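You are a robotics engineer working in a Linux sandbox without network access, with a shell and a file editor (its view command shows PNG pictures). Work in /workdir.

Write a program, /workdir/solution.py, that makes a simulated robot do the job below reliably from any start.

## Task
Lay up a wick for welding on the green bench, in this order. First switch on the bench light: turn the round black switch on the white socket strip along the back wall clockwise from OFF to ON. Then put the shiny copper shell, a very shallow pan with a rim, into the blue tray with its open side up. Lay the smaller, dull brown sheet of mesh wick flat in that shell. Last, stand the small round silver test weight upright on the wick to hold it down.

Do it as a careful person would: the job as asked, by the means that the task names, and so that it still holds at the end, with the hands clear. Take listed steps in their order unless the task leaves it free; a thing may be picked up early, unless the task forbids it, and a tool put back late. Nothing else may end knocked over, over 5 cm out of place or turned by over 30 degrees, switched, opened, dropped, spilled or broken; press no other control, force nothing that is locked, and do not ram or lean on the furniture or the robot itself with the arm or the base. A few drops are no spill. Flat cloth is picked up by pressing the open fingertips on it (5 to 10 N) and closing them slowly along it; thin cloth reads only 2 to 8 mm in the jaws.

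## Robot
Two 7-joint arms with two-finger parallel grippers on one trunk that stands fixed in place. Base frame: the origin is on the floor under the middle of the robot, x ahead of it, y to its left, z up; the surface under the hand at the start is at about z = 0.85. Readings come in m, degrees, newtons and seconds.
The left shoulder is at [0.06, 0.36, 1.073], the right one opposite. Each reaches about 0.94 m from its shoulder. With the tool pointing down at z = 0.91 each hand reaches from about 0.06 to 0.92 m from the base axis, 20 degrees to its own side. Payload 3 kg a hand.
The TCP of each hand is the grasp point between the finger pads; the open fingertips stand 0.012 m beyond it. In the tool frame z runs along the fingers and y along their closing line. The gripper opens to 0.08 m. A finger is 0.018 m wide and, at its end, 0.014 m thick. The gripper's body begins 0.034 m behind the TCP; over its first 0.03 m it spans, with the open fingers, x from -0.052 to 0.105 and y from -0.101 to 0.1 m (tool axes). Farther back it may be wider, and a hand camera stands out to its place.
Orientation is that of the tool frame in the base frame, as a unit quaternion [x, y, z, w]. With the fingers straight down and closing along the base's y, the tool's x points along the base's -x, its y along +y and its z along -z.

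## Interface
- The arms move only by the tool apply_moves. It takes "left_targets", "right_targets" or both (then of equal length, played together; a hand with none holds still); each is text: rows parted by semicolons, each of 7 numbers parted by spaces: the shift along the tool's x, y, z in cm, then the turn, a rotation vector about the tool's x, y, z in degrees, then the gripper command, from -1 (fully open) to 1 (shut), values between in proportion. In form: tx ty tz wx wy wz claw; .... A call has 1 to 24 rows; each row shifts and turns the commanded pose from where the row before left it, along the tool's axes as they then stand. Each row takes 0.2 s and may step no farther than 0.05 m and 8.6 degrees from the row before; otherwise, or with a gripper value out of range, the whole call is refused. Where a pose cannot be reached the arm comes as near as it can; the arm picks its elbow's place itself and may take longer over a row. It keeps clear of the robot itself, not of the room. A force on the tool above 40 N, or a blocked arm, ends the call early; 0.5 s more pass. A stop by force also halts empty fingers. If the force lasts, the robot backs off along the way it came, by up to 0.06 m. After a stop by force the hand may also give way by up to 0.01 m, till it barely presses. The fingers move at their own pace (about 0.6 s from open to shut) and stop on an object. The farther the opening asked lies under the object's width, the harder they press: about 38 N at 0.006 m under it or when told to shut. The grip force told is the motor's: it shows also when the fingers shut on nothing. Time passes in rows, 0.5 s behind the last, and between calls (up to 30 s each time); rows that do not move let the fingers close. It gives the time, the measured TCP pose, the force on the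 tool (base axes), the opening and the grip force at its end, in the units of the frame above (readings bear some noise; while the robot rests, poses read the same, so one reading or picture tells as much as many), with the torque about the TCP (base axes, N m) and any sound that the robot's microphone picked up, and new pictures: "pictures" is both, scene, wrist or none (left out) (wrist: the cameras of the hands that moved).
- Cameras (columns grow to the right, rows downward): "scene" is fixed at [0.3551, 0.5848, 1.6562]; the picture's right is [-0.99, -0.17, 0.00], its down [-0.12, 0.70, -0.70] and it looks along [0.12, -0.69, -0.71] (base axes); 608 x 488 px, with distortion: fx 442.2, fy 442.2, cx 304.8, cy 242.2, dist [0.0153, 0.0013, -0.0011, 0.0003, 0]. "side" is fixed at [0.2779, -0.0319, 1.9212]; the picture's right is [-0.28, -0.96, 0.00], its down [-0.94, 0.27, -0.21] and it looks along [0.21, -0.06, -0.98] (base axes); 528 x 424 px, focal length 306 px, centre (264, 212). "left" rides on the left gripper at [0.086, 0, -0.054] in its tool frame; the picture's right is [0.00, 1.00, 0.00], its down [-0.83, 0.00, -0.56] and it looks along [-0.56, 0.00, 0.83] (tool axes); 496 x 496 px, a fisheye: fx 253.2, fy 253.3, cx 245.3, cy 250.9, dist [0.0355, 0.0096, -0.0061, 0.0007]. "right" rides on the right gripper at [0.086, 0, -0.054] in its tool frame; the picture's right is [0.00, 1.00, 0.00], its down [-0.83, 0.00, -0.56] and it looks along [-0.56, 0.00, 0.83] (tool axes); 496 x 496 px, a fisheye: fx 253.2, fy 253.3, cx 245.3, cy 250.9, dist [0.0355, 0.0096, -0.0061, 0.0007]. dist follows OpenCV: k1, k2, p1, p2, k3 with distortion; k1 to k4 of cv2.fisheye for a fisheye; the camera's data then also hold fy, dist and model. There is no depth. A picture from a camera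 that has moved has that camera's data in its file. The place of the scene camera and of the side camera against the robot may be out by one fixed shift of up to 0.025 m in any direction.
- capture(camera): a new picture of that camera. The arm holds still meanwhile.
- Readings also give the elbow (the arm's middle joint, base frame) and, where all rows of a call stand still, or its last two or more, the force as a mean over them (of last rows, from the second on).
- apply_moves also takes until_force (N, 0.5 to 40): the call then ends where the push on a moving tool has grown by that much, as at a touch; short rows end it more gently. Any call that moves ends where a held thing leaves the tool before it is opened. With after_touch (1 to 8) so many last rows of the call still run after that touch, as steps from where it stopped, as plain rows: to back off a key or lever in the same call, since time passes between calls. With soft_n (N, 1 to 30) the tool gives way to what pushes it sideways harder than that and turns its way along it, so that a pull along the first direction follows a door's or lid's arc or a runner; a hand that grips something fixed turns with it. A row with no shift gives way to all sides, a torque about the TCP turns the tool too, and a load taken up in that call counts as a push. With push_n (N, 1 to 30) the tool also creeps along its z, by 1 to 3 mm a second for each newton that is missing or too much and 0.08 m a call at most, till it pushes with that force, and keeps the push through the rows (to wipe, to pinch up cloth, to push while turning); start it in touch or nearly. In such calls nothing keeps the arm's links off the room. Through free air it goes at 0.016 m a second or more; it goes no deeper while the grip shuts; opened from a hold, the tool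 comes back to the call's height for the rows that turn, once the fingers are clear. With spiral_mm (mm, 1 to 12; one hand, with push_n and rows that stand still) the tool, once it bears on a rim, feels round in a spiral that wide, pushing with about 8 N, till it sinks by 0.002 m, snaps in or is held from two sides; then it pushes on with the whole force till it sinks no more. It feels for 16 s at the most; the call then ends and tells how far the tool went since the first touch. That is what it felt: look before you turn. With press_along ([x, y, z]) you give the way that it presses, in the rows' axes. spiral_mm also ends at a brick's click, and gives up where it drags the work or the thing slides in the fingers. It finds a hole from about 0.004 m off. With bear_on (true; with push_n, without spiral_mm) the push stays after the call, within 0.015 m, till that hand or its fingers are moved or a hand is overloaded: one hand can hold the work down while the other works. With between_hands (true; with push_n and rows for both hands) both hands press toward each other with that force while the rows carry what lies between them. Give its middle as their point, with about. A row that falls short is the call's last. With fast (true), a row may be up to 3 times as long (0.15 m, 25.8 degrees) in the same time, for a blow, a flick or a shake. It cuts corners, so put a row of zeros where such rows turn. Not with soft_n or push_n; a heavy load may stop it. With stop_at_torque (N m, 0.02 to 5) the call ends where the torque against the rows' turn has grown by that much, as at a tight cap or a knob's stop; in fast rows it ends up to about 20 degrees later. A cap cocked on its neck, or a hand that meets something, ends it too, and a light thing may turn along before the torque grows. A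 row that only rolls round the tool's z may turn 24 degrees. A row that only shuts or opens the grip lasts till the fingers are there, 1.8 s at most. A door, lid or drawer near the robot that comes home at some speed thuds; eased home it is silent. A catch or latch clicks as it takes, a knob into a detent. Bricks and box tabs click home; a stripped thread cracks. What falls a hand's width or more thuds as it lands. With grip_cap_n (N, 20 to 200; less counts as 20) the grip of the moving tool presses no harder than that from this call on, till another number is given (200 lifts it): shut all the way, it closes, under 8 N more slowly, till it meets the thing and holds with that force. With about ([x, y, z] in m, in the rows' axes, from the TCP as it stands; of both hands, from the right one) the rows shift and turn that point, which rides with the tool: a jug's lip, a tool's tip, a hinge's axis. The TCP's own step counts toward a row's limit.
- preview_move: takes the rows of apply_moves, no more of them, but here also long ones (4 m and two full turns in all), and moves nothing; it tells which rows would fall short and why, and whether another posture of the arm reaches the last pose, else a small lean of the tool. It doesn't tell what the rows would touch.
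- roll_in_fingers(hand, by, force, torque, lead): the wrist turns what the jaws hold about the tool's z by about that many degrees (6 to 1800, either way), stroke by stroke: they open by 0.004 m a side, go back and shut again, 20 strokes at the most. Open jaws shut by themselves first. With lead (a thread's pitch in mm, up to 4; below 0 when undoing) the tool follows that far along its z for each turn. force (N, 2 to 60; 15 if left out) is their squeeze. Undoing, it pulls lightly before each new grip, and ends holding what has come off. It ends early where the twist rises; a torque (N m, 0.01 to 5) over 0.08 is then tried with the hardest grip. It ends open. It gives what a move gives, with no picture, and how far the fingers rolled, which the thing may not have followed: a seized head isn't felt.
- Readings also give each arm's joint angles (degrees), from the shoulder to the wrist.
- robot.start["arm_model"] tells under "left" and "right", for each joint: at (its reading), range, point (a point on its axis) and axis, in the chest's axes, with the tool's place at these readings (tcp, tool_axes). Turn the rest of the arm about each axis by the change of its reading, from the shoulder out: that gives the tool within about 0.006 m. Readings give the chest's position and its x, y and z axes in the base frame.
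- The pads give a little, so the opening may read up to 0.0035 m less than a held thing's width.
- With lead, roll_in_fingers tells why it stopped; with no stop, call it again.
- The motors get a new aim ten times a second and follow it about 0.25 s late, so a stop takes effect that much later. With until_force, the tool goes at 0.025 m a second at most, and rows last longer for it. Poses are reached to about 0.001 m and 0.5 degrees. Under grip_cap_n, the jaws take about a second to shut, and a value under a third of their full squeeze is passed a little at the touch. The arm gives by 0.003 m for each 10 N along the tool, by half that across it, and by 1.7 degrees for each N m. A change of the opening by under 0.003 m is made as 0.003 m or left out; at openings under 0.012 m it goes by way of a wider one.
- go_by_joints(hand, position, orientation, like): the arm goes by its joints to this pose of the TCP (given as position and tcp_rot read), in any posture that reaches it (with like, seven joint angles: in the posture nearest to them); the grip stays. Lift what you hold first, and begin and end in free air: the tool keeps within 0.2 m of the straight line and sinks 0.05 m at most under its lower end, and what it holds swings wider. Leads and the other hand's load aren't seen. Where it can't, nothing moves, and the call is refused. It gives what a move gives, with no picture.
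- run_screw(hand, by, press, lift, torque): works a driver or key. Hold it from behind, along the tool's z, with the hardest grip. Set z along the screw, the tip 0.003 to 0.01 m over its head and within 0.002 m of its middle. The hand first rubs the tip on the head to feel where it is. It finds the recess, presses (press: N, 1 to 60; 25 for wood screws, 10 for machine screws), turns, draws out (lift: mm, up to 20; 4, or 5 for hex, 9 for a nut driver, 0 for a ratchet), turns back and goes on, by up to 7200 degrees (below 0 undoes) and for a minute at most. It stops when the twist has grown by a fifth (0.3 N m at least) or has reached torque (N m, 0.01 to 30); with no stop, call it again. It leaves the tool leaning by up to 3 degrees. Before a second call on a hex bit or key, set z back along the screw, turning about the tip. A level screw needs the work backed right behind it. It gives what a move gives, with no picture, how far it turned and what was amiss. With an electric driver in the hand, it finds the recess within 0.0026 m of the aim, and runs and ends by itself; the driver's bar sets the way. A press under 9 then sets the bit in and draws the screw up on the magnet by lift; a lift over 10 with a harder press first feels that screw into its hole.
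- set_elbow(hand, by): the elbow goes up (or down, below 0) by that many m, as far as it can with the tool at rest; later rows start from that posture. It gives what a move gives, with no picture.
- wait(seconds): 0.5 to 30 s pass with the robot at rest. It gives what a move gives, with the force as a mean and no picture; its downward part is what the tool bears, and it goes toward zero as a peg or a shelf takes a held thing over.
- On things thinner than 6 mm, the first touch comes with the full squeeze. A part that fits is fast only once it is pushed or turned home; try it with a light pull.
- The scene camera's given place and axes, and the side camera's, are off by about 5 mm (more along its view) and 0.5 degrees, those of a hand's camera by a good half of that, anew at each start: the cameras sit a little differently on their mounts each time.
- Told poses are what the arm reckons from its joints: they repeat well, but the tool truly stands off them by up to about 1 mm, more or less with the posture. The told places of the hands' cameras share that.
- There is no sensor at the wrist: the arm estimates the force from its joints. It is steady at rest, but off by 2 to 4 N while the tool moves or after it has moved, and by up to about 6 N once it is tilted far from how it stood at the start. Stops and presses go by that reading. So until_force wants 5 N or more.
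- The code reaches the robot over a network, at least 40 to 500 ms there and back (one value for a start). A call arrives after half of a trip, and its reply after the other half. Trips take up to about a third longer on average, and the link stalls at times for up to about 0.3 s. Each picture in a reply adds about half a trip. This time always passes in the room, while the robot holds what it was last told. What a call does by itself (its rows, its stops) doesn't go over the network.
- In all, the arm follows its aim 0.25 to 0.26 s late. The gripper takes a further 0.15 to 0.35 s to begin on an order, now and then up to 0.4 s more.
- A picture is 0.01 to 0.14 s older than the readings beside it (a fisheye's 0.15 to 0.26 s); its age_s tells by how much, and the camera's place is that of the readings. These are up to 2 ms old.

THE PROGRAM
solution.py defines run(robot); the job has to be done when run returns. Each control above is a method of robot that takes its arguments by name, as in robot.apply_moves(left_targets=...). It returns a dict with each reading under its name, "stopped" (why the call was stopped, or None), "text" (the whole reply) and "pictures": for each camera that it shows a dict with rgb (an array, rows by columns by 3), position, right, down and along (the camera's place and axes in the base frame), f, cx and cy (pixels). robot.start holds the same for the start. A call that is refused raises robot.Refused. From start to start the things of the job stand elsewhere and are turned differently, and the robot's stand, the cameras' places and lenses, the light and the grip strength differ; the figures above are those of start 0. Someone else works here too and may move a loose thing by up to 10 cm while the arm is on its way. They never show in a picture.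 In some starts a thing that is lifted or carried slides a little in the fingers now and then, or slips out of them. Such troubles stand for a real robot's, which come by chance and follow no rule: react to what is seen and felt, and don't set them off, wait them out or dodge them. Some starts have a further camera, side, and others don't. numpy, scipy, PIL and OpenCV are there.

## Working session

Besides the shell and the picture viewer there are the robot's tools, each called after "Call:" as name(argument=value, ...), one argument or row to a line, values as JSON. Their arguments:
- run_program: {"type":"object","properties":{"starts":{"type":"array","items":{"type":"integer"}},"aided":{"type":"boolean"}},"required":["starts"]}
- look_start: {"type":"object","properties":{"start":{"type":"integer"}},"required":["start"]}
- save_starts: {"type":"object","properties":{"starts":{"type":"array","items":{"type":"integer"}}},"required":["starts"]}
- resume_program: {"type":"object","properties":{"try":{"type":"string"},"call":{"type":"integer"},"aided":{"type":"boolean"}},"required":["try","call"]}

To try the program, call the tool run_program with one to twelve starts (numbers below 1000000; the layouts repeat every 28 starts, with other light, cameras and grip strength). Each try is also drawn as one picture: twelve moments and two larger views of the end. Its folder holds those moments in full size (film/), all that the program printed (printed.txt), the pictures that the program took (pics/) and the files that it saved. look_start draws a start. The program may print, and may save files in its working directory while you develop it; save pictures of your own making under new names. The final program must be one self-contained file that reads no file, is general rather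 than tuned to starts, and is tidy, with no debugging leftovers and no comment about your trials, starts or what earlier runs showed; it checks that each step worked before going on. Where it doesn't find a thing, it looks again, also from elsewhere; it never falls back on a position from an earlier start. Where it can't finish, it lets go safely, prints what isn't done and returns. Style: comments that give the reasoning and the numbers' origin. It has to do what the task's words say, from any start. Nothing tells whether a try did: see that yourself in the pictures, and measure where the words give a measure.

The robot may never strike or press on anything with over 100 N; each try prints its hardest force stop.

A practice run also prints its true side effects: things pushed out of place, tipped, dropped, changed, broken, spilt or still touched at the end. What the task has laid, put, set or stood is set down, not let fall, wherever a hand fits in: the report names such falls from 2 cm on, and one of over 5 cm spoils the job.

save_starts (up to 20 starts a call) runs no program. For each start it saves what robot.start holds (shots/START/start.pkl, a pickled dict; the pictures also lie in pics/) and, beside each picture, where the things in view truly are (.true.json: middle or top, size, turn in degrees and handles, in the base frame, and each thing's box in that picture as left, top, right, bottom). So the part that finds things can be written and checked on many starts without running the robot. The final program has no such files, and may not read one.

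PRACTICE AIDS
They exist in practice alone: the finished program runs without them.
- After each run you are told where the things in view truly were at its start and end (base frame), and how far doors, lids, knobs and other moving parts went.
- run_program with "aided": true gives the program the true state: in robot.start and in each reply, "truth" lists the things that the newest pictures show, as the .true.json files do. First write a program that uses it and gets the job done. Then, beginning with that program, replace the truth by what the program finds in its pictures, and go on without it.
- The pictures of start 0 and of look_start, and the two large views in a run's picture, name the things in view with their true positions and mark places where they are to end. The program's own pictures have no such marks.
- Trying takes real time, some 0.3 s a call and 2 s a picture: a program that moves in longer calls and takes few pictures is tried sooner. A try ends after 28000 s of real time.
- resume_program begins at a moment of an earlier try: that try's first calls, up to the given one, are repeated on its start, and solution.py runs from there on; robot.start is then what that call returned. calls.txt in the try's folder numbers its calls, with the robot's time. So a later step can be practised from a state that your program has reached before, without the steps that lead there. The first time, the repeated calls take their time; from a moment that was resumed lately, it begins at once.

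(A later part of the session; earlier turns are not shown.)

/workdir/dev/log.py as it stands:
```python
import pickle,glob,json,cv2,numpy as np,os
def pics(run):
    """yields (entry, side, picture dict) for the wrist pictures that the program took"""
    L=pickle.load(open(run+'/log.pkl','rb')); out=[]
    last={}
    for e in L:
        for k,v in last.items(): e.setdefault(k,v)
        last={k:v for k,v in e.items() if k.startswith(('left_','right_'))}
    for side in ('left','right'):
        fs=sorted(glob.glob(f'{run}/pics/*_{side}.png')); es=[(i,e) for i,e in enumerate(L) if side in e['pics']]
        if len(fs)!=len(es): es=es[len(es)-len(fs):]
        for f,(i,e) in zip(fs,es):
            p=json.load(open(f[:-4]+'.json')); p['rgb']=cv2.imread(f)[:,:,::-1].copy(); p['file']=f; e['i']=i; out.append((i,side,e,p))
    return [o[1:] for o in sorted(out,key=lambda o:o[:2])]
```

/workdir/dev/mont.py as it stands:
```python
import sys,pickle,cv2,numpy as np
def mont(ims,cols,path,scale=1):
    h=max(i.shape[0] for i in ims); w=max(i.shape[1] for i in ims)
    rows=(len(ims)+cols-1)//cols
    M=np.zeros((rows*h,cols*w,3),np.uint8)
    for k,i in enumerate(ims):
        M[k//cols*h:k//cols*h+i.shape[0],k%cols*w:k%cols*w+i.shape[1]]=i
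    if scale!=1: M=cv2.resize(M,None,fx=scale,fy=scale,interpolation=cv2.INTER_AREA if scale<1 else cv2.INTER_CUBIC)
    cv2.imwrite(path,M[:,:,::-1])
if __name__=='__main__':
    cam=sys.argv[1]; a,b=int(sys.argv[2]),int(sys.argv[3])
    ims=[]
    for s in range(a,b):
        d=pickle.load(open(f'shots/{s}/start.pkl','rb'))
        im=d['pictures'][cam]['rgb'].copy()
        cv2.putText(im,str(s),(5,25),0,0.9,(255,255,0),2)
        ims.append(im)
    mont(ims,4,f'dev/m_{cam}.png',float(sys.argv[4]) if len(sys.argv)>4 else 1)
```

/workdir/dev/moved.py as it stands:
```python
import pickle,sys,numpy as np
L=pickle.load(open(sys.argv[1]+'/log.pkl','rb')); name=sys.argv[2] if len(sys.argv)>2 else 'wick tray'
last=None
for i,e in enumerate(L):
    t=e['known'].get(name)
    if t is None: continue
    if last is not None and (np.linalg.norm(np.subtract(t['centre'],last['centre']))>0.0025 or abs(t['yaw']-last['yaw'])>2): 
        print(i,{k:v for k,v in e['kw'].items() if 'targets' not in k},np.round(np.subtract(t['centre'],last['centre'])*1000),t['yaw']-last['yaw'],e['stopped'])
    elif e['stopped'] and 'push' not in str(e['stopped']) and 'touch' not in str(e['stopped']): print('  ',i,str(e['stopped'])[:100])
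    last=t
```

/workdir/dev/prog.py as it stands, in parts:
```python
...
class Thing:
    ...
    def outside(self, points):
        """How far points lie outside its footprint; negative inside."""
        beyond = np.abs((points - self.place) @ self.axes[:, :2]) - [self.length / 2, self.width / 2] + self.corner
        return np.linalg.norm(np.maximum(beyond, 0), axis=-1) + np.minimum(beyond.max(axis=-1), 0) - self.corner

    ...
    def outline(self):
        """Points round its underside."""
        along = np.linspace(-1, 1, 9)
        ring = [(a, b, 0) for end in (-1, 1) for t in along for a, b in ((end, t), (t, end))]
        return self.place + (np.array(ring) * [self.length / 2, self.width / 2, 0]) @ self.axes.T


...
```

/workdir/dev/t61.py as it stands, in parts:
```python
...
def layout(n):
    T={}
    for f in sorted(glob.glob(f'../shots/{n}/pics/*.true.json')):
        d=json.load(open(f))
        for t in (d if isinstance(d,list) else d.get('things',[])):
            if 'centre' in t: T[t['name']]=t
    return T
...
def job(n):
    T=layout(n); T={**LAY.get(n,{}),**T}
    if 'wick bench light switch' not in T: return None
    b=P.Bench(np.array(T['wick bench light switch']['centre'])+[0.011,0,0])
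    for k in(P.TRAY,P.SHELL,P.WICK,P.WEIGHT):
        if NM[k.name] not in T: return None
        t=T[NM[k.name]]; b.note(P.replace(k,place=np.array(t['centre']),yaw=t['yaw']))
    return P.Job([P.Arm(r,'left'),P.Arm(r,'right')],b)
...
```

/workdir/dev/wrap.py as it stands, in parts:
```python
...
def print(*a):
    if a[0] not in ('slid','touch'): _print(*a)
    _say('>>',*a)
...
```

```bash
cd /workdir; sed -n 270,520p src/h_job.py; cat src/z_dbg.py dev/x_drop.py dev/build.sh dev/t61.py
```

```text
        below = TRAY if load.name == "shell" else SHELL
        for _ in range(3):
            if self.goes_on_stack(load) and not bench.confirm(self.view_past(load), below):
                arm.go(self.stand_back(arm.pose, hand_points(load.span, load), load.name))
                view = self.view_past(load)
                bench.update(view, TRAY)
                if not bench.update(view, below):
                    raise Trouble(f"the {below.name} isn't where it was seen")
            pose = self.setting_pose(load)
            if self.is_over(pose):
                return pose
            self.carry(self.way_over(load, pose))
        raise Trouble(f"the {load.name} couldn't be brought over its place")

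    def move(self, kind):
        """Takes a thing to its place. If that goes wrong while it is held, it is put back where it lay."""
        room, arm, pose = self.best_grip(self.bench.things[kind.name])
        if room < 0:
            raise Trouble(f"there is no room to get at the {kind.name}")
        self.approach(kind, arm, pose)
        source, load = arm.pose, as_held(self.bench.things[kind.name], arm.pose)
        legs = self.way_over(load, self.setting_pose(load))
        self.grip(load)
        try:
            self.carry(legs)
            arm.touch_down(self.aim(load))
        except Trouble:
            if arm.load:
                try:
                    self.carry(self.way_over(load, source))
                finally:
                    if arm.load:
                        arm.touch_down(arm.at_height(source[2]))
            raise
        finally:
            self.bench.note(self.in_room(load))
            arm.open(load.span + 0.010)

    # -- putting right what has been dropped

    def slide(self, thing, place, yaw):
        """Slides a plate to a place and heading, under both fingertips."""
        bench, points, ways = self.bench, hand_points(SLIDING_JAWS), []
        turned = wrap(yaw - thing.yaw, 180)
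        enough = 0.04 if bench.leans(thing) else ROOMY  # pressed near the wall that it leans on, it would push the tray
        for heading, x, y in itertools.product(range(0, 360, 15), (0, -0.01, 0.01, -0.02, 0.02), (0, -0.015, 0.015)):
            touch = thing.axes @ [x, y, thing.height + TIP]
            start = np.append(thing.place + touch, heading)
            end = np.append(np.append(place[:2], thing.place[2]) + turn("z", turned) @ touch, heading + turned)
            if thing.outside(start[:3] + np.outer([-0.015, 0.015], stance(heading)[:, 1])).max() < -0.009:
                room = min(bench.room(np.linspace(start, end, 5), points, "shell", "wick").min(), enough)
                for arm in self.arms:
                    if arm.can_take([*end[:3], arm.unwind(heading, start) + turned]):
                        strain = self.strain(arm, start) + (arm is not self.arm) + abs(wrap(heading - arm.yaw)) / 180
                        ways.append((0.2 * np.hypot(x, y) + 0.002 * strain - room, room, arm, start, end))
        price, room, arm, start, end = min(ways, key=lambda way: way[0], default=(np.inf, 0, None, None, None))
        if price == np.inf or room < 0.002:
            raise Trouble(f"there is no room to slide the {thing.name}")
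        self.tried.append((arm, start[3]))
        self.travel(arm, raised(start, LOOKING - start[2]), SLIDING_JAWS)
        arm.go(raised(start, 0.035), until_force=8)
        bench.update(arm.bench_view(), KINDS[thing.name])
        if apart(bench.things[thing.name].place, thing.place) > 0.02:
            raise Trouble(f"the {thing.name} isn't where it was seen")
        arm.touch_down(start)
        view = arm.bench_view()
        between = arm.position + plan_grid((-0.008, -0.004), (0.008, 0.004), 0.002, TIP) @ arm.axes.T
        if np.nanmean(view.sample(view.maps["copper"], between)) < 0.3:  # bare tips would take the tray along
            raise Trouble(f"the {thing.name} isn't under the fingertips")
        arm.follow([(arm.pose + (end - start), 0.004)], push_n=4)  # the pads grip it better than the ground does
        bench.note(replace(thing, place=place, yaw=thing.yaw + turned))

    def clear_spot(self, thing):
        """The nearest place on the mat to which a plate can be slid, so that the gripper has room round it."""
        others = self.bench.welder + [other for name, other in self.bench.things.items() if name != thing.name]

        def gaps(plate):
            return np.array([other.outside(plate.outline()).min() for other in others])

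        least, spots = np.minimum(gaps(thing), 0.002) - 0.001, []  # it may stay as near to a thing as it is now
        for length, heading in itertools.product((0.03, 0.05, 0.07, 0.09, 0.12), range(0, 360, 15)):
            shifts = np.outer(np.arange(length, 0, -0.01), turn("z", heading)[:, 0])
            end, *way = (replace(thing, place=thing.place + shift) for shift in shifts)
            free = self.bench.on_mat(end.outline()).all() and gaps(end).min() > 0.008
            if free and all(np.all(gaps(plate) > least) for plate in way):
                spots.append((self.best_grip(end)[0] - 0.05 * length, end.place))
        if not spots:
            raise Trouble(f"there is no room to get at the {thing.name}")
        return max(spots, key=lambda spot: spot[0])[1]

    def righting_pose(self, arm, weight, spare=0.0):
        """The grip from which an arm can stand the toppled weight up, or None. The camera has to be over its knob."""
        pose = np.append(weight.place - 0.002 * weight.axes[:, 0] + GRIP_HEIGHT["weight"] * UP, weight.yaw + 180)
        # The arm can lean the hand any way at middling reach, except back to itself or toward the other shoulder.
        wrist = weight.place - 0.2 * weight.axes[:, 0]
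        twist = wrap(arm.sign * (pose[3] - arm.bearing(pose)))
        able = (-70 < twist < 130 and 0.42 + spare < arm.reach(pose) < 0.63 - spare
                and min(wrist[0] - 0.15, self.other(arm).reach(wrist) - 0.26) > spare)
        return pose if able and self.bench.room(pose, righting_points(), "weight")[0] > 0.006 + spare else None

    def lay_aside(self, weight):
        """Lays the toppled weight a hand's width away, or as near to that as it can be stood up."""
        places = plan_grid(self.bench.low + 0.06, self.bench.high - 0.03, 0.03, BENCH).reshape(-1, 3)
        places = sorted(places[self.bench.on_mat(places)], key=lambda place: abs(apart(place, weight.place) - 0.1))
        spots = ((arm, replace(weight, place=place, yaw=arm.bearing(place) + 180 + arm.sign * twist))
                 for place in places for arm in self.arms for twist in (-45, 0, 60, 105))
        good = ((spot.place, spot.yaw, 0) for arm, spot in spots if self.righting_pose(arm, spot, 0.015) is not None)
        self.aside = list(itertools.islice(good, 20))
        if not self.aside:
            raise Trouble("there is no room to stand the weight up")
        self.move(WEIGHT)

    def stand_up(self):
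        """Stands the toppled weight up. Where that can't be done or has failed, it first lays it somewhere better."""
        view = self.look_at(self.bench.things["weight"].place, LOOKING)
        if view:
            self.bench.update(view, WEIGHT)
        weight = self.bench.things["weight"]
        if not weight.toppled:
            return
        ways = [(arm, self.righting_pose(arm, weight)) for arm in self.arms]
        ways = [(arm, pose) for arm, pose in ways if pose is not None and self.tries(arm, pose) < 2]
        if not ways:
            return self.lay_aside(weight)
        self.approach(WEIGHT, *ways[0])
        arm, behind = self.arm, GRIP_HEIGHT["weight"] - weight.height / 2  # how far the TCP is from the weight's axis
        pivot, yaw, (first, last) = arm.position - behind * UP, arm.yaw, RIGHTING_PITCHES

        def lean(pitch, lift, **options):
            axes = stance(yaw, pitch)
            arm.glide(pivot + lift * UP - behind * axes[:, 2], axes, **options)
            if apart(arm.axes[:, 2], axes[:, 2]) > np.radians(4):
                raise Trouble("the hand couldn't lean far enough")

        try:
            lean(first, 0)
            self.grip(replace(weight, yaw=0))
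            lean(first, 0.015)
            lean(last, 0.015)
            lean(last, 0.006, step=0.001, until_force=10)  # the rim of its foot touches at a lift of 7 mm
            self.bench.note(replace(WEIGHT, place=pivot))
        finally:
            arm.open(jaws(weight.width))
            arm.glide([*arm.position[:2], LOOKING], stance(yaw), step=0.008)

    # -- checking and deciding

    def review(self, kind):
        """Lifts the hand off a thing, and sees where that has got to and whether the stack has been disturbed."""
        bench, arm = self.bench, self.arm
        if arm.position[2] < LOOKING - 0.005:
            arm.glide(arm.position + 0.02 * UP, step=0.005)
            arm.glide([*arm.position[:2], max(LOOKING, arm.position[2])])
        place = bench.things[kind.name].place
        for middle, height in ((place, LOOKING), (place, LOOKING + 0.085), (bench.things["shell"].place, LOOKING)):
            view = self.look_at(middle, height)
            if not view:
                continue
            for lower in (TRAY, SHELL):
                if lower is not kind and not bench.confirm(view, lower) and view.shows(bench.things[lower.name]):
                    bench.update(view, lower)
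            if bench.spot(view, kind):
                break
        else:
            view = None
            self.survey([TRAY, kind])
        if kind is WEIGHT and bench.in_place(WICK) and not (view and bench.update_on_shell(view)):
            self.review(WICK)  # the weight may have shifted it
        if kind is SHELL is self.step and view and view.shows(bench.things["shell"]):
            self.open_side_up |= shows_pillars(view, bench.things["shell"])

    def next_step(self):
        """The first thing that the pictures don't show in its place."""
        return next((kind for kind in (SHELL, WICK, WEIGHT) if not self.bench.in_place(kind)), None)

    def next_action(self, kind):
        """What brings a step nearer: a thing to be moved, with the place and heading if it is to be slid."""
        bench = self.bench
        tray, shell, wick, weight = (bench.things[name] for name in KINDS)
        if kind is WEIGHT or tray.outside(weight.place) < 0:  # in the tray too early, it has to go back first
            return WEIGHT, None
        thing = bench.things[kind.name]
        stuck = bench.leans(thing) or self.best_grip(thing)[0] < 0.003
        if kind is WICK and shell.outside(wick.outline()).min() < -0.004:  # it lies partly on the shell
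            return WICK, (shell.place, shell.yaw)
        if kind is WICK and stuck and tray.outside(wick.place) < -TRAY_WALL / 2:  # each gets one half of the tray
            half = 0.052 * tray.axes[:, 0] * np.sign((wick.place - shell.place) @ tray.axes[:, 0])
            if apart(shell.place[:2], (tray.place - half)[:2]) > 0.01:
                return SHELL, (tray.place - half, tray.yaw)
            return WICK, (tray.place + half, tray.yaw)
        over_shell = [[*shell.place + (shell.height + TIP) * UP, shell.yaw + yaw] for yaw in (0, 180)]
        cramped = bench.room(over_shell, hand_points(jaws(WICK.width)), "shell", "wick").max() < 0.004
        if tray.outside(shell.place) < -TRAY_WALL / 2 and (kind is SHELL or cramped):
            return SHELL, (tray.place, shell.yaw + wrap(tray.yaw - shell.yaw, 90))
        return kind, (self.clear_spot(thing), thing.yaw) if stuck else None

    def lay_up(self):
        """Works at the first step that isn't done, and looks at the outcome, until all are."""
        self.survey(KINDS.values())
        self.weight_home = self.bench.things["weight"].place
        for _ in range(ATTEMPTS):
            self.step = kind = self.next_step()
            if kind is None:
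                return
            try:
                kind, goal = self.next_action(kind)
                if goal:
                    self.slide(self.bench.things[kind.name], *goal)
                elif self.bench.things[kind.name].toppled:
                    self.stand_up()
                else:
                    self.move(kind)
                self.tried = []
            except Trouble as trouble:
                print(f"With the {kind.name}:", trouble)
            self.review(kind)
            if kind is not self.step:
                self.review(self.step)
        raise Trouble("too many tries have gone wrong")


STEPS = ["the light switched on", "the shell in the tray", "the wick in the shell", "the weight upright on the wick"]


def run(robot):
    arms, job = [Arm(robot, "left"), Arm(robot, "right")], None
    try:
        job = Job(arms, Bench(switch_on(arms)))
        job.lay_up()
    except Trouble as trouble:  # whatever was held has been set down and let go by now
        print("Giving up:", trouble)
    for arm in arms:
        try:
            arm.rise()
        except Trouble as trouble:
            print("Clearing the hands:", trouble)
    done = 1 + (SHELL, WICK, WEIGHT, None).index(job.step) if job else 0
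    if done > 1 and not job.open_side_up:
        print("In doubt: no picture showed the shell's open side.")
    print("Not done: " + ", ".join(STEPS[done:]) if STEPS[done:] else "Done: " + ", ".join(STEPS))

_NM={'shell':'clean shell','wick':'mesh wick','tray':'wick tray','weight':'test weight'}
def _err(t):
    tt=T(_NM[t.name])
    return '' if not tt else f"err {((t.place[:2]-tt['centre'][:2])*1000).round(1)} z{(t.place[2]-tt['foot_top_z'][0])*1000:.1f} y{wrap(t.yaw-tt['yaw'],180):.1f} tilt{tt['tilt']} {'LYING' if t.toppled else ''}" if 'foot_top_z' in tt else '?'
_find=Bench.find
def _f(self,view,kind,near=None,foot=BENCH):
    t,s=_find(self,view,kind,near,foot); _say(f'      find {kind.name} {s:.2f}',*((t.place,round(t.yaw,1),_err(t)) if t else ())); return t,s
Bench.find=_f
_fit=fit_outline
def fit_outline(view,thing,slack):
    t,s=_fit(view,thing,slack); _say(f'        fit {t.name} {s}',_err(t)); return t,s
def _log(cls,name,fmt):
    f=getattr(cls,name)
    def g(self,*a):
        r=f(self,*a); _say('    ',name,fmt(self,a,r)); return r
    setattr(cls,name,g)
_log(Bench,'update_on_shell',lambda s,a,r:f"{r} "+(f"{((s.things['wick'].place-s.things['shell'].place)@s.things['shell'].axes*1000).round(1)} {_err(s.things['wick'])}" if r else ''))
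_log(Bench,'update_leaning',lambda s,a,r:f"{r} "+(_err(s.things[a[1].name]) if r else ''))
_log(Job,'next_action',lambda s,a,r:f"##### step {a[0].name}: {r[0].name} {r[1]}")
_log(Bench,'confirm',lambda s,a,r:f"{a[1].name} {r} "+_err(s.things[a[1].name]))
_log(Job,'aim',lambda s,a,r:f"{(a[0].place*1000).round(1)}")
_ja=Job.lay_up
def _lay(self):
    try: _ja(self)
    finally:
        s,w,g,t=(T(_NM[n]) for n in('shell','wick','weight','tray'))
        a=turn('z',s['yaw'])
        _print('END wick',((np.array(w['centre'])-s['centre'])@a*1000).round(1),'yaw',round(wrap(w['yaw']-s['yaw'],180)),'tilt',w['tilt'],'| weight',((np.array(g['centre'])-w['centre'])@a*1000).round(1),'tilt',g['tilt'],'| shell',((np.array(s['centre'])-t['centre'])@turn('z',t['yaw'])*1000).round(),s['tilt'])
Job.lay_up=_lay
# practice only: let the load go near the tray's wall
_DROPS=dict(shell=2,wick=3,weight=0)
_carry=Job.carry; _rng=None
def _c(self,legs):
    global _rng
    arm=self.arm; k=arm.load
    _rng=_rng or np.random.default_rng(int(abs(arm.position[0])*1e6))
    if k is None or _DROPS[k.name]<=0 or len(legs)<3 or not self.goes_on_stack(k): return _carry(self,legs)
    tray=self.bench.things['tray']
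    d=_rng.uniform(-0.055,0.03) if k.name!="weight" else _rng.uniform(-0.025,0.015)
    if tray.outside(arm.position)<d: return _carry(self,legs)
    _DROPS[k.name]-=1
    out=[legs[0]]; done=False
    for (a,_),(b,st) in zip(legs,legs[1:]):
        for p in np.linspace(a,b,60):
            if tray.outside(p[:3])<d: done=True; break
        out.append((p,st))
        if done: break
    _carry(self,out)
    arm.open(k.span+0.01); arm.play([[0]*6]*2)
    t=T(_NM[k.name]); _print('DROP',k.name,round(d*1000),'->',((np.array(t['centre'])-tray.place)@tray.axes*1000).round(),'tilt',t['tilt'],'call',len(_LOG))
    raise Trouble('dropped')
Job.carry=_c
cd /workdir; cat src/[a-y]_*.py $1 dev/wrap.py > solution.py; cat src/[a-y]_*.py > dev/prog.py
from off import *
import glob,json,pickle,time
class R:
    Refused=Exception
st=pickle.load(open('../shots/0/start.pkl','rb')); r=R(); r.start=st
def layout(n):
    T={}
    for f in sorted(glob.glob(f'../shots/{n}/pics/*.true.json')):
        d=json.load(open(f))
        for t in (d if isinstance(d,list) else d.get('things',[])):
            if 'centre' in t: T[t['name']]=t
    return T
LAY=pickle.load(open('lay.pkl','rb'))
def job(n):
    T=layout(n); T={**LAY.get(n,{}),**T}
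    if 'wick bench light switch' not in T: return None
    b=P.Bench(np.array(T['wick bench light switch']['centre'])+[0.011,0,0])
    for k in(P.TRAY,P.SHELL,P.WICK,P.WEIGHT):
        if NM[k.name] not in T: return None
        t=T[NM[k.name]]; b.note(P.replace(k,place=np.array(t['centre']),yaw=t['yaw']))
    return P.Job([P.Arm(r,'left'),P.Arm(r,'right')],b)
if __name__=='__main__':
  for n in range(28):
    j=job(n)
    if j is None: print(n,'-'); continue
    b=j.bench; s=f'{n:2d}'
    for k in(P.SHELL,P.WICK,P.WEIGHT):
        j.step=k; t=b.things[k.name]
        room,arm,pose=j.best_grip(t)
        s+=f" | {k.name} {room*1000:5.1f} {arm.side[0] if arm else '-'} r{arm.reach(pose):.2f} sh{np.linalg.norm((pose[:3]-t.place)[:2])*1000:2.0f}" if arm else f' | {k.name} none'
        tr=b.things['tray']
        if k is not P.WEIGHT: b.note(P.replace(t,place=tr.place,yaw=tr.yaw))
    print(s)
```

```bash
cd /workdir; cat dev/tr.py; grep "#####" runs/030_start2866/trace.txt | head -5; echo; grep -n "#####\|DROP" runs/030_start2882/trace.txt | cut -c1-170 | head -30; cat runs/030_start2882/printed.txt | head -20
```

```text
import sys,re
run,a,b=sys.argv[1],int(sys.argv[2]),int(sys.argv[3]); n=0; full=len(sys.argv)>4
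for l in open(f'/workdir/runs/{run}/trace.txt'):
    m=re.match(r'  \[(\d+)\]',l)
    if m: n=int(m[1])
    if a<=n<=b and (full or not l.startswith('        fit')):
        l=re.sub(r'\s+',' ',l.strip()).replace('[ ','[')
        if not full: l=re.sub(r'(\d\.\d\d\d)\d',r'\1',l)
        print(l[:150])
     next_action ##### step shell: shell (array([ 0.4271, -0.1872,  0.85  ]), np.float64(71.41383151512944))
     next_action ##### step shell: shell (array([ 0.4316, -0.1863,  0.85  ]), np.float64(71.6491768533744))
     next_action ##### step shell: shell (array([ 0.4326, -0.1879,  0.85  ]), np.float64(72.16242184996301))
     next_action ##### step shell: shell (array([ 0.4325, -0.1872,  0.85  ]), np.float64(71.7786585798778))
     next_action ##### step shell: shell (array([ 0.4324, -0.1873,  0.85  ]), np.float64(71.61433531464793))

44:     next_action ##### step shell: shell None
80:     next_action ##### step shell: shell None
114:     next_action ##### step wick: wick None
137:     next_action ##### step wick: wick None
187:     next_action ##### step shell: shell (array([ 0.4727, -0.1355,  0.85  ]), np.float64(3.733244306749266))
204:     next_action ##### step wick: shell (array([ 0.4721, -0.1359,  0.85  ]), np.float64(3.737110408461506))
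230:     next_action ##### step wick: shell (array([ 0.4725, -0.1354,  0.85  ]), np.float64(3.7568786099621305))
256:     next_action ##### step wick: shell (array([ 0.4724, -0.1353,  0.85  ]), np.float64(3.6843904984485274))
282:     next_action ##### step wick: shell (array([ 0.4724, -0.1355,  0.85  ]), np.float64(3.7298356201485205))
308:     next_action ##### step wick: shell (array([ 0.4725, -0.1357,  0.85  ]), np.float64(3.693153170492738))
334:     next_action ##### step wick: shell (array([ 0.4725, -0.1357,  0.85  ]), np.float64(3.722456330579502))
360:     next_action ##### step wick: shell (array([ 0.4725, -0.1356,  0.85  ]), np.float64(3.720495722495099))
387:     next_action ##### step wick: shell (array([ 0.4725, -0.1359,  0.85  ]), np.float64(3.6989257468953807))
414:     next_action ##### step wick: shell (array([ 0.4725, -0.1357,  0.85  ]), np.float64(3.6779964163291687))
441:     next_action ##### step wick: shell (array([ 0.4726, -0.1358,  0.85  ]), np.float64(3.7205338242970876))
468:     next_action ##### step wick: shell (array([ 0.4726, -0.1356,  0.85  ]), np.float64(3.700703242063473))
495:     next_action ##### step wick: shell (array([ 0.4723, -0.1358,  0.85  ]), np.float64(3.7268543260941875))
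522:     next_action ##### step wick: shell (array([ 0.4724, -0.136 ,  0.85  ]), np.float64(3.686107462489993))
549:     next_action ##### step wick: shell (array([ 0.4726, -0.136 ,  0.85  ]), np.float64(3.691921284373596))
576:     next_action ##### step wick: shell (array([ 0.4722, -0.1357,  0.85  ]), np.float64(3.6460707126576946))
603:     next_action ##### step wick: shell (array([ 0.4724, -0.1356,  0.85  ]), np.float64(3.7093337903887593))
630:     next_action ##### step wick: shell (array([ 0.4724, -0.1358,  0.85  ]), np.float64(3.7144954952930926))
657:     next_action ##### step wick: shell (array([ 0.4724, -0.1357,  0.85  ]), np.float64(3.7057299006549513))
684:     next_action ##### step wick: shell (array([ 0.4724, -0.1359,  0.85  ]), np.float64(3.7251571398025596))
711:     next_action ##### step wick: shell (array([ 0.4728, -0.136 ,  0.85  ]), np.float64(3.685936559904447))
737:     next_action ##### step wick: shell (array([ 0.4725, -0.1357,  0.85  ]), np.float64(3.685691782570532))
763:     next_action ##### step wick: shell (array([ 0.4729, -0.1357,  0.85  ]), np.float64(3.7605127986794478))
789:     next_action ##### step wick: shell (array([ 0.4727, -0.1355,  0.85  ]), np.float64(3.726960290469426))
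815:     next_action ##### step wick: shell (array([ 0.4725, -0.1358,  0.85  ]), np.float64(3.72204870126891))
841:     next_action ##### step wick: shell (array([ 0.4726, -0.1358,  0.85  ]), np.float64(3.724542987555656))
With the shell: the shell slipped out of the fingers
DROP shell -49 -> [ 8. 30.  6.] tilt 0 call 67
With the shell: dropped
With the wick: the wick isn't where it was seen
DROP wick 13 -> [  7. 104.  17.] tilt 26 call 111
With the wick: dropped
END wick [113.7  -8.    9. ] yaw 0 tilt 23 | weight [ -48.2 -373.5    7. ] tilt 0 | shell [ 1.  1. -8.] 0
Giving up: too many tries have gone wrong
Not done: the wick in the shell, the weight upright on the wick
```

```bash
cd /workdir; sed -n 137,232p runs/030_start2882/trace.txt | grep -v "^        fit" | sed 's/  */ /g' | cut -c1-170; ls runs/030_start2882 runs/030_start2882/film
```

```text
 next_action ##### step wick: wick None
 [83] 142 apply r [ 0.2669 -0.0355 1.1003] F[-1 1 0] w0.0801 q[ 59 -30 -2 144 -1 66 -61]
 [84] 146 go_by r [ 0.3097 -0.5403 1.22 ] F[-1 0 1] w0.0801 q[-34 -45 -1 137 0 88 -15]
 [85] 149 go_by l [ 0.2964 -0.0872 1.1198] F[-2 0 -1] w0.0801 q[ 51 -9 10 122 2 67 3]
 [86] 151 apply l [ 0.2969 -0.0877 0.9618] F[-2 0 -1] w0.0700 q[ 50 2 12 134 0 44 4]
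 [87] 152 apply l [ 0.2969 -0.0879 0.9622] F[-2 0 -1] w0.0700 q[ 50 2 12 134 0 44 4]
 find wick 0.99 [ 0.296 -0.0867 0.85 ] 122.2 err [-0. 0.3] z0.0 y0.2 tilt0 
 [88] 153 apply l [ 0.2956 -0.0872 0.9622] F[ 0 -1 -1] w0.0700 q[ 51 2 12 134 -1 44 5]
 [89] 154 apply l [ 0.2962 -0.0863 0.9022] F[ 0 0 -2] w0.0700 q[ 50 8 12 136 -3 36 6]
 [90] 155 apply l [ 0.2961 -0.0864 0.9023] F[ 0 0 -2] w0.0700 q[ 50 8 12 136 -3 36 6]
 find wick 0.98 [ 0.2966 -0.087 0.85 ] 121.9 err [0.6 0. ] z0.0 y-0.1 tilt0 
 [91] 157 apply l [ 0.2961 -0.087 0.8697] F[-1 0 -2] w0.0700 q[ 50 13 11 136 -5 31 7]
 [92] 158 apply l [ 0.2962 -0.087 0.8699] F[-1 0 -1] w0.0700 q[ 50 13 11 136 -5 31 7]
 find wick 0.99 [ 0.2962 -0.087 0.85 ] 121.8 err [ 0.2 -0. ] z0.0 y-0.2 tilt0 
 [93] 160 apply l [ 0.2965 -0.0872 0.8623] F[-1 0 0] w0.0700 q[ 54 14 8 136 -4 30 6] stopped in row 11 (left hand): the force on the tool changed by as much as was asked;
 [94] 161 apply l [ 0.2965 -0.0872 0.8624] F[-1 0 0] w0.0700 q[ 54 14 8 136 -4 30 6]
 find wick 0.94 [ 0.2967 -0.0874 0.85 ] 121.8 err [ 0.7 -0.4] z0.0 y-0.2 tilt0 
 [95] 162 apply l [ 0.2966 -0.0869 0.867 ] F[-1 0 -1] w0.0700 q[ 54 13 8 136 -3 31 6]
 [96] 165 apply l [ 0.2966 -0.0874 0.8621] F[-1 0 -2] w0.0700 q[ 54 14 8 136 -4 30 6] stopped in row 11 (left hand): the force on the tool changed by as much as was asked
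 [97] 166 apply l [ 0.2966 -0.0874 0.8622] F[-1 0 -2] w0.0700 q[ 54 14 8 136 -4 30 6]
 [98] 167 apply l [ 0.2966 -0.0873 0.8672] F[ 0 1 -3] w0.0700 q[ 54 13 8 136 -4 31 7]
 [99] 170 apply l [ 0.2958 -0.0873 0.8623] F[ 0 2 -1] w0.0700 q[ 54 14 8 136 -4 30 7] stopped in row 10 (left hand): the force on the tool changed by as much as was asked
 [100] 171 apply l [ 0.2959 -0.0874 0.8623] F[ 0 2 -1] w0.0700 q[ 54 14 8 136 -4 30 7]
 [101] 172 apply l [ 0.2969 -0.0874 0.8673] F[ 1 -1 -2] w0.0700 q[ 53 13 8 136 -3 31 6]
 [102] 174 apply l [ 0.2971 -0.0872 0.8622] F[-1 0 -2] w0.0700 q[ 54 14 8 136 -4 30 7] stopped in row 10 (left hand): the force on the tool changed by as much as was aske
 [103] 175 apply l [ 0.2971 -0.0873 0.8622] F[-1 0 -2] w0.0700 q[ 54 14 8 136 -4 30 7]
 [104] 176 apply l [ 0.2957 -0.0869 0.867 ] F[ 0 0 -2] w0.0700 q[ 54 13 8 137 -4 30 7]
 [105] 179 apply l [ 0.2967 -0.0869 0.8623] F[ 0 0 -2] w0.0700 q[ 54 14 8 137 -4 30 7] stopped in row 12 (left hand): the force on the tool changed by as much as was aske
 [106] 180 apply l [ 0.2967 -0.0869 0.8623] F[ 0 0 -2] w0.0700 q[ 54 14 8 137 -4 30 7]
 [107] 182 apply l [ 0.2967 -0.0869 0.8623] F[ 0 0 -2] w0.0550 q[ 53 14 8 137 -4 30 7]
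 [108] 185 apply l [ 0.3804 -0.1355 0.9013] F[ 0 1 -1] w0.0550 q[ 57 20 0 118 0 42 61]
 [109] 186 apply l [ 0.3808 -0.1351 0.9012] F[ 0 1 -1] w0.0660 q[ 57 20 0 118 0 42 61]
 [110] 187 apply l [ 0.3808 -0.1351 0.9012] F[ 0 1 -1] w0.0660 q[ 57 20 0 118 0 42 61]
 [111] 187 apply l [ 0.3808 -0.1351 0.9012] F[ 0 1 -1] w0.0660 q[ 57 20 0 118 0 42 61]
>> With the wick: dropped
 [112] 189 apply l [ 0.3808 -0.135 0.921 ] F[-1 -1 -2] w0.0660 q[ 57 18 0 118 0 44 61]
 [113] 190 apply l [ 0.3808 -0.1352 0.9352] F[ 0 0 -2] w0.0660 q[ 57 17 0 118 0 46 61]
 [114] 191 apply l [ 0.44 -0.1312 0.9354] F[-1 -1 0] w0.0801 q[ 53 21 -1 111 0 48 56]
 [115] 192 apply l [ 0.4401 -0.1309 0.9354] F[-1 0 -1] w0.0801 q[ 53 21 -1 111 0 48 56]
 confirm tray True err [0.7 0.5] z0.0 y-0.3 tilt0 
 confirm shell True err [-1.4 0.2] z0.0 y-0.1 tilt0 
 find wick 0.55
 update_on_shell True [-70.3 1.6 -4. ] err [6.4 3. ] z0.0 y3.9 tilt25 
 next_action ##### step shell: shell (array([ 0.4727, -0.1355, 0.85 ]), np.float64(3.733244306749266))
 [116] 195 apply l [ 0.433 -0.1306 0.9354] F[ 0 1 -2] w0.0526 q[ 50 21 2 111 -1 48 38]
 [117] 197 apply l [ 0.4324 -0.1305 0.9041] F[-1 0 -1] w0.0163 q[ 53 24 0 112 0 44 38]
 [118] 197 apply l [ 0.4325 -0.1305 0.9042] F[-1 0 -1] w0.0163 q[ 53 24 0 112 0 44 38]
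 find shell 0.55
 [119] 202 apply l [ 0.4331 -0.1302 0.8695] F[-3 0 -1] w0.0163 q[ 52 27 0 113 0 40 38] stopped in row 18 (left hand): the force on the tool changed by as much as was aske
 [120] 203 apply l [ 0.4331 -0.1302 0.8695] F[-3 0 -1] w0.0163 q[ 52 27 0 113 0 40 38]
 [121] 205 apply l [ 0.4624 -0.1367 0.8696] F[-2 -2 5] w0.0161 q[ 51 30 0 107 0 43 36]
 [122] 206 apply l [ 0.4628 -0.1362 0.8863] F[ 0 -1 -1] w0.0163 q[ 51 29 0 107 0 44 36]
 [123] 208 apply l [ 0.4626 -0.136 0.9346] F[ 1 0 -2] w0.0163 q[ 51 24 0 106 0 50 36]
 [124] 209 apply l [ 0.4719 -0.1355 0.9351] F[ 0 0 -3] w0.0799 q[ 50 25 0 105 0 50 36]
 [125] 210 apply l [ 0.4719 -0.1355 0.9352] F[ 0 0 -3] w0.0799 q[ 50 25 0 105 0 50 36]
 confirm tray True err [0.1 0.1] z0.0 y-0.3 tilt0 
 find shell 0.94 [ 0.4727 -0.1363 0.854 ] 3.6 err [-0.3 -0.3] z0.0 y-0.4 tilt0 
 next_action ##### step wick: shell (array([ 0.4721, -0.1359, 0.85 ]), np.float64(3.737110408461506))
 [126] 212 apply l [ 0.4633 -0.1372 0.9352] F[-1 0 -2] w0.0497 q[ 50 24 0 106 0 50 36]
 [127] 213 apply l [ 0.4627 -0.1369 0.9045] F[ 0 -1 -1] w0.0158 q[ 50 27 1 107 0 46 36]
 [128] 214 apply l [ 0.4626 -0.1369 0.9042] F[ 0 -1 -1] w0.0158 q[ 50 27 1 107 0 46 36]
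 find shell 0.71 [ 0.473 -0.136 0.854] 3.2 err [0. 0.] z0.0 y-0.8 tilt0 
 [129] 218 apply l [ 0.4626 -0.1368 0.8696] F[-2 1 -1] w0.0158 q[ 51 30 0 107 -1 42 37] stopped in row 16 (left hand): the force on the tool changed by as much as was ask
 [130] 219 apply l [ 0.4626 -0.1368 0.8696] F[-2 1 -1] w0.0158 q[ 51 30 0 107 -1 42 37]
 [131] 220 apply l [ 0.463 -0.1371 0.8694] F[-2 1 3] w0.0156 q[ 50 30 1 107 0 43 36]
 [132] 221 apply l [ 0.4626 -0.1364 0.8874] F[ 0 0 -3] w0.0158 q[ 50 29 1 107 0 45 36]
 [133] 222 apply l [ 0.4623 -0.136 0.935 ] F[ 0 0 -1] w0.0158 q[ 50 24 1 106 0 50 36]
 [134] 224 apply l [ 0.4722 -0.1366 0.9348] F[-2 1 0] w0.0799 q[ 50 25 1 105 -1 50 36]
 [135] 225 apply l [ 0.4722 -0.1365 0.9348] F[-1 1 0] w0.0799 q[ 50 25 1 105 -1 50 36]
 confirm tray True err [0.1 0.6] z0.0 y-0.3 tilt0 
 find shell 0.94 [ 0.4731 -0.1361 0.854 ] 3.6 err [-0.9 0.9] z0.0 y-0.4 tilt0 
 [136] 226 apply l [ 0.4307 -0.1485 0.9357] F[-2 0 -2] w0.0799 q[ 52 23 2 108 -1 49 40]
 [137] 227 apply l [ 0.4308 -0.1484 0.9355] F[-2 0 -1] w0.0799 q[ 52 23 2 108 -1 49 40]
 confirm tray True err [0.5 0.6] z0.0 y-0.2 tilt0 
 confirm shell True err [-1.2 0.8] z0.0 y-0.2 tilt0 
 find wick 0.55
 update_on_shell True [-99.1 9.2 -4. ] err [12.3 2.4] z0.0 y19.8 tilt23 
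 next_action ##### step wick: shell (array([ 0.4725, -0.1354, 0.85 ]), np.float64(3.7568786099621305))
 [138] 230 apply l [ 0.4622 -0.1362 0.9349] F[ 0 0 -1] w0.0471 q[ 50 24 1 106 0 49 36]
 [139] 232 apply l [ 0.4633 -0.137 0.9046] F[-1 0 -1] w0.0156 q[ 50 27 1 106 -1 47 36]
runs/030_start2882:
calls.txt
film
film.png
log.pkl
pics
printed.txt
solution.py
trace.txt

runs/030_start2882/film:
00_0s.png
01_39s.png
02_79s.png
03_114s.png
04_161s.png
05_225s.png
06_313s.png
07_433s.png
08_596s.png
09_698s.png
10_815s.png
11_948s.png
```

```bash
cd /workdir; sed -n 1,60p runs/030_start2866/trace.txt | grep -v "^        fit" | grep -n "find\|####" | sed 's/  */ /g' | cut -c1-150 | head -20; grep -n "#####" runs/028_start2810/trace.txt | cut -c1-150; cat dev/off.py; cd dev; python t61.py
```

```text
30: find tray 0.82 [0.5014 0.0626 0.85 ] 85.9 err [-2.6 0.6] z0.0 y0.9 tilt0 
31: find tray 0.71 [0.5035 0.0642 0.85 ] 85.2 err [-0.5 2.2] z0.0 y0.2 tilt0 
32: find shell 0.87 [ 0.4976 -0.1846 0.85 ] 72.5 err [-2.4 3.4] z0.0 y0.5 tilt0 
33: find shell 0.95 [ 0.4971 -0.1872 0.85 ] 71.4 err [-2.9 0.8] z0.0 y-0.6 tilt0 
34: find wick 0.97 [ 0.3481 -0.0989 0.85 ] 133.4 err [-0.9 2.1] z0.0 y0.4 tilt0 
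35: find wick 0.97 [ 0.348 -0.1002 0.85 ] 132.7 err [-1. 0.8] z0.0 y-0.3 tilt0 
36: find weight 0.77 [0.3959 0.2653 0.85 ] 0.0 err [-6.1 -0.7] z0.0 y66.0 tilt0 
37: find weight 0.42 [ 0.4379 -0.2097 0.85 ] 0.0 err [ 35.9 -475.7] z0.0 y66.0 tilt0 
38: next_action ##### step shell: shell (array([ 0.4271, -0.1872, 0.85 ]), np.float64(71.41383151512944))
45: find shell 0.86 [ 0.5016 -0.1863 0.85 ] 71.6 err [1.6 1.7] z0.0 y-0.4 tilt0 
46: next_action ##### step shell: shell (array([ 0.4316, -0.1863, 0.85 ]), np.float64(71.6491768533744))
44:     next_action ##### step shell: shell (array([ 0.4252, -0.189 ,  0.85  ]), np.float64(71.36515205587273))
63:     next_action ##### step shell: shell None
101:     next_action ##### step wick: wick None
148:     next_action ##### step weight: weight None
import sys; sys.path.insert(0,'/workdir/dev')
import numpy as np, cv2
import prog as P
P._say=lambda *a:None
from log import pics
from mont import mont
np.set_printoptions(precision=4,suppress=True,linewidth=200)
NM={'shell':'clean shell','wick':'mesh wick','tray':'wick tray','weight':'test weight'}
class FA(P.Arm):
    def __init__(s,side):
        s.side=side; s.mount_error=np.zeros(3); s.pad_pictures=[]; s.tints=None
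def views(run,only=None):
    A={s:FA(s) for s in('left','right')}
    for side,e,p in pics(run):
        a=A[side]; a.read(e)
        for k in('position','right','down','along'): p[k]=np.array(p[k])
        a.calibrate(p)
        if e['i']>0 and a.axes[2,2]<-0.3 and (a.tints is not None or a.axes[2,2]<-0.99):
            if a.tints is None or only is None or e['i'] in only:
                v=P.BenchView(p,a); v.file=p['file']
                if only is None or e['i'] in only: yield e,a,v
def true(e,name):
    t=e['known'].get(NM[name])
    k={'shell':P.SHELL,'wick':P.WICK,'tray':P.TRAY,'weight':P.WEIGHT}[name]
    return P.replace(k,place=np.array([*t['centre'][:2],t['foot_top_z'][0]]),yaw=t['yaw'])
def draw(v,things,zoom=3,box=None,img=None):
    im=cv2.resize(np.uint8(v.rgb if img is None else img),None,fx=zoom,fy=zoom,interpolation=cv2.INTER_CUBIC)
    for t,c in things:
        for h in(0,t.height):
            for q in v.project(t.outline()+h*P.UP): cv2.circle(im,tuple(np.round((q+.5)*zoom-.5).astype(int)),1,c,-1)
    if box: im=im[box[1]*zoom:box[3]*zoom,box[0]*zoom:box[2]*zoom]
    return im
 0 | shell  12.0 l r0.67 sh 0 | wick  12.0 r r0.52 sh 0 | weight  12.0 l r0.41 sh 0
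 1 | shell  12.0 l r0.47 sh10 | wick  12.0 l r0.57 sh 0 | weight  12.0 r r0.54 sh 0
 2 | shell  12.0 l r0.61 sh 0 | wick  12.0 l r0.52 sh 0 | weight  12.0 r r0.51 sh 0
 3 | shell  12.0 l r0.53 sh 0 | wick  12.0 r r0.72 sh 0 | weight  12.0 r r0.50 sh 0
 4 | shell  12.0 r r0.38 sh 0 | wick  12.0 r r0.54 sh 0 | weight  12.0 l r0.43 sh 0
 5 | shell  12.0 l r0.64 sh 0 | wick   2.0 l r0.37 sh10 | weight  12.0 r r0.64 sh 0
 6 | shell  12.0 r r0.36 sh 0 | wick  12.0 r r0.40 sh 0 | weight  12.0 r r0.62 sh 0
 7 | shell  12.0 r r0.28 sh 0 | wick  12.0 l r0.58 sh 0 | weight  12.0 l r0.60 sh 0
 8 | shell  12.0 r r0.37 sh 0 | wick   2.0 l r0.39 sh 0 | weight  12.0 l r0.43 sh 0
 9 | shell  12.0 r r0.36 sh 0 | wick  12.0 l r0.51 sh 0 | weight  12.0 r r0.53 sh 0
10 | shell -45.1 r r0.46 sh20 | wick  12.0 l r0.54 sh 0 | weight  12.0 l r0.35 sh 0
11 | shell -19.3 l r0.68 sh 0 | wick  12.0 l r0.56 sh 0 | weight  12.0 l r0.49 sh 0
12 | shell  12.0 r r0.40 sh20 | wick  -7.8 r r0.50 sh 0 | weight  12.0 r r0.59 sh 0
13 | shell  12.0 l r0.55 sh 0 | wick  12.0 l r0.65 sh 0 | weight  12.0 l r0.55 sh 0
14 | shell  12.0 r r0.40 sh 0 | wick  12.0 l r0.54 sh 0 | weight  12.0 l r0.57 sh 0
15 | shell  12.0 l r0.56 sh 0 | wick  12.0 l r0.50 sh10 | weight  12.0 l r0.43 sh 0
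16 | shell  11.3 l r0.67 sh20 | wick  12.0 r r0.47 sh 0 | weight  12.0 r r0.62 sh 0
17 | shell  12.0 r r0.36 sh 0 | wick  12.0 l r0.56 sh 0 | weight  12.0 l r0.44 sh 0
18 | shell  12.0 r r0.28 sh 0 | wick  12.0 l r0.65 sh 0 | weight  12.0 r r0.56 sh 0
19 | shell  12.0 r r0.38 sh 0 | wick  12.0 r r0.48 sh 0 | weight  12.0 r r0.58 sh 0
20 | shell  12.0 r r0.29 sh 0 | wick  12.0 l r0.60 sh 0 | weight  12.0 l r0.37 sh 0
21 | shell   0.3 r r0.45 sh20 | wick  12.0 l r0.48 sh 0 | weight  12.0 r r0.51 sh 0
22 | shell  12.0 r r0.37 sh 0 | wick  12.0 r r0.70 sh 0 | weight  12.0 r r0.65 sh 0
23 -
24 | shell  10.5 l r0.65 sh20 | wick  12.0 l r0.42 sh 0 | weight  12.0 r r0.56 sh 0
25 | shell  12.0 r r0.40 sh 0 | wick  12.0 r r0.66 sh 0 | weight  12.0 l r0.41 sh 0
26 | shell  12.0 l r0.73 sh 0 | wick  12.0 l r0.43 sh 0 | weight  12.0 r r0.68 sh 0
27 | shell  12.0 l r0.66 sh 0 | wick  12.0 l r0.53 sh 0 | weight  12.0 l r0.38 sh 0
```

View /workdir/runs/030_start2866/film/04_161s.png

```text
The path /workdir/runs/030_start2866/film/04_161s.png does not exist. Please provide a valid path.
```

```bash
cd /workdir; ls runs/030_start2866/film; cd dev; cat > t70.py <<'E'
from t61 import *
j=job(10); b=j.bench
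for w in b.welder: print(w.name,w.place,w.length,w.width,w.height)
for t in b.things.values(): print(t.name,t.place,t.yaw)
sh=b.things['shell']
print([ (w.name,round(w.outside(sh.outline()).min()*1000,1)) for w in b.welder])
print(layout(10).keys()); print({k:v for k,v in layout(10).items() if 'weld' in k})
E
python t70.py | cut -c1-900
```

```text
00_0s.png
01_11s.png
02_28s.png
03_39s.png
04_57s.png
05_72s.png
06_89s.png
07_102s.png
08_121s.png
09_135s.png
10_161s.png
11_176s.png
box [ 0.6805 -0.17    0.85  ] 0.243 0.222 0.157
power knob [ 0.545 -0.17   0.85 ] 0.02999999999999997 0.04000000000000001 0.08
feet [ 0.6805 -0.1685  0.85  ] 0.243 0.273 0.005
base plate [ 0.675 -0.4    0.85 ] 0.25 0.18 0.05
head [ 0.7  -0.41  0.85] 0.2 0.12 0.28
lever [ 0.68  -0.455  0.85 ] 0.05999999999999997 0.04999999999999999 0.45
tray [0.504 0.062 0.85 ] -95.0
shell [ 0.5   -0.188  0.85 ] -108.0
wick [ 0.349 -0.101  0.85 ] -47.0
weight [0.402 0.266 0.85 ] 114.0
[('box', np.float64(11.8)), ('power knob', np.float64(-13.7)), ('feet', np.float64(11.8)), ('base plate', np.float64(74.9)), ('head', np.float64(135.1)), ('lever', np.float64(229.2))]
dict_keys(['wick bench light switch', 'clean shell', 'mesh wick', 'test weight', 'spot welder lever', 'spot welder ram', 'spot welder power switch', 'wick tray', 'powder can', 'mesh roll'])
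{'spot welder lever': {'name': 'spot welder lever', 'centre': [0.674, -0.451, 1.172], 'handles': [[0.68, -0.452, 1.26]], 'moves': 'turns', 'axis': [0.0, -1.0, 0.0], 'pivot': [0.665, -0.45, 1.06], 'now': -0.0, 'shut_open': [0.0, 75.0], 'box': [513, 232, 528, 251]}, 'spot welder ram': {'name': 'spot welder ram', 'centre': [0.635, -0.4, 1.049], 'moves': 'slides', 'axis': [0.0, 0.0, -1.0], 'now': -0.0, 'shut_open': [0.0, 0.04], 'box': [495, 230, 520, 247]}, 'spot welder power switch': {'name': 'spot welder power switch', 'centre': [0.548, -0.17, 0.91], 'handles': [[0.54, -0.17, 0.91]], 'moves': 'turns', 'axis': [1.0, 0.0, 0.0], 'pivot': [0.559, -0.17, 0.91], 'now': 0.0, 'shut_open': [0.0, 90.0], 'box': [359, 257, 372, 270]}}
```

Call:
look_start(
  start=2866,
)

```text
clock: 0.0
left_position: [0.5594, 0.2944, 1.272]
left_tcp_rot: [-0.001, 1.0, 0.0, 0.0]
left_ft_force: [0.0, 0.0, 0.0]
left_moment: [0.0, 0.0, 0.0]
left_gripper_width: 0.0799
left_gripper_force: 0.1
left_joint angles: [4.5, -9.1, 2.7, 99.4, 0.4, 89.7, 7.2]
left_elbow: [0.0911, 0.354, 1.398]
right_position: [0.5083, -0.223, 1.2003]
right_tcp_rot: [0.0, 1.0, 0.0, 0.0]
right_ft_force: [0.0, 0.0, 0.0]
right_moment: [0.0, 0.0, 0.0]
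right_gripper_width: 0.0799
right_gripper_force: 0.0
right_joint angles: [6.9, -16.9, 8.7, 117.6, 2.6, 79.1, 14.7]
right_elbow: [0.0451, -0.349, 1.3989]
chest position: [0.0001, -0.0, 1.0729]
chest axes: [[1.0, 0.0004, 0.0], [-0.0004, 1.0, 0.0], [0.0, 0.0, 1.0]]
pictures: runs/031_start2866/pics/000_scene.png, runs/031_start2866/pics/000_right.png, runs/031_start2866/pics/000_left.png, runs/031_start2866/pics/000_side.png
```

View /workdir/runs/031_start2866/pics/000_right.png

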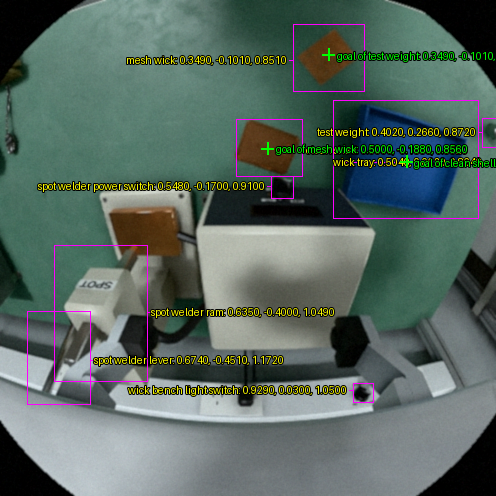

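```bash
cd /workdir; cat runs/030_start2881/printed.txt; python dev/moved.py runs/030_start2881 | head -30
```

```text
DROP shell -55 -> [-28. -22.   6.] tilt 0 call 44
With the shell: dropped
With the wick: the wick isn't where it was seen
DROP wick 4 -> [-18. 105.  15.] tilt 30 call 102
With the wick: dropped
DROP wick -19 -> [-4. 61. 19.] tilt 31 call 136
With the wick: dropped
END wick [1.4 0.3 2. ] yaw 0 tilt 0 | weight [-1.2  1.9 23. ] tilt 0 | shell [60.  4. -8.] 0
Done: the light switched on, the shell in the tray, the wick in the shell, the weight upright on the wick
   38 stopped in row 11 (right hand): the force on the tool changed by as much as was asked; the commanded
   52 stopped in row 19 (right hand): the force on the tool changed by as much as was asked; the commanded
   87 stopped in row 12 (right hand): the force on the tool changed by as much as was asked; the commanded
   90 stopped in row 12 (right hand): the force on the tool changed by as much as was asked; the commanded
   93 stopped in row 10 (right hand): the force on the tool changed by as much as was asked; the commanded
   96 stopped in row 11 (right hand): the force on the tool changed by as much as was asked; the commanded
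   113 stopped in row 19 (right hand): the force on the tool changed by as much as was asked; the commanded
   130 stopped in row 11 (right hand): the force on the tool changed by as much as was asked; the commanded
   147 stopped in row 15 (right hand): the force on the tool changed by as much as was asked; the commanded
   162 stopped in row 8 (right hand): the force on the tool changed by as much as was asked; the commanded 
   163 stopped in row 3 (right hand): the force on the tool changed by as much as was asked; the commanded 
165 {'push_n': 4} [-11. -29.   0.] 3.0 None
   173 stopped in row 19 (right hand): the force on the tool changed by as much as was asked; the commanded
175 {'push_n': 4} [ 5. 11.  0.] 0.0 None
   185 stopped in row 8 (right hand): the force on the tool passed its limit at 40 N (the readings are from
   186 stopped in row 3 (right hand): the force on the tool changed by as much as was asked; the commanded 
188 {'push_n': 4} [ -6. -24.   0.] 5.0 None
   196 stopped in row 16 (right hand): the force on the tool changed by as much as was asked; the commanded
198 {'push_n': 4} [ 5. 12.  0.] -1.0 None
   208 stopped in row 18 (right hand): the force on the tool changed by as much as was asked; the commanded
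210 {'push_n': 4} [4. 8. 0.] 0.0 None
   220 stopped in row 7 (right hand): the force on the tool changed by as much as was asked; the commanded 
   221 stopped in row 4 (right hand): the force on the tool changed by as much as was asked; the commanded 
   222 stopped in row 1 (right hand): the force on the tool passed its limit at 40 N (the readings are from
223 {'push_n': 4} [-2. -5.  0.] 0.0 None
   231 stopped in row 6 (right hand): the force on the tool changed by as much as was asked; the commanded 
   232 stopped in row 3 (right hand): the force on the tool changed by as much as was asked; the commanded 
234 {'push_n': 4} [ -3. -31.   0.] 7.0 None
   242 stopped in row 18 (right hand): the force on the tool changed by as much as was asked; the commanded
244 {'push_n': 4} [-17.  13.   0.] -1.0 None
```

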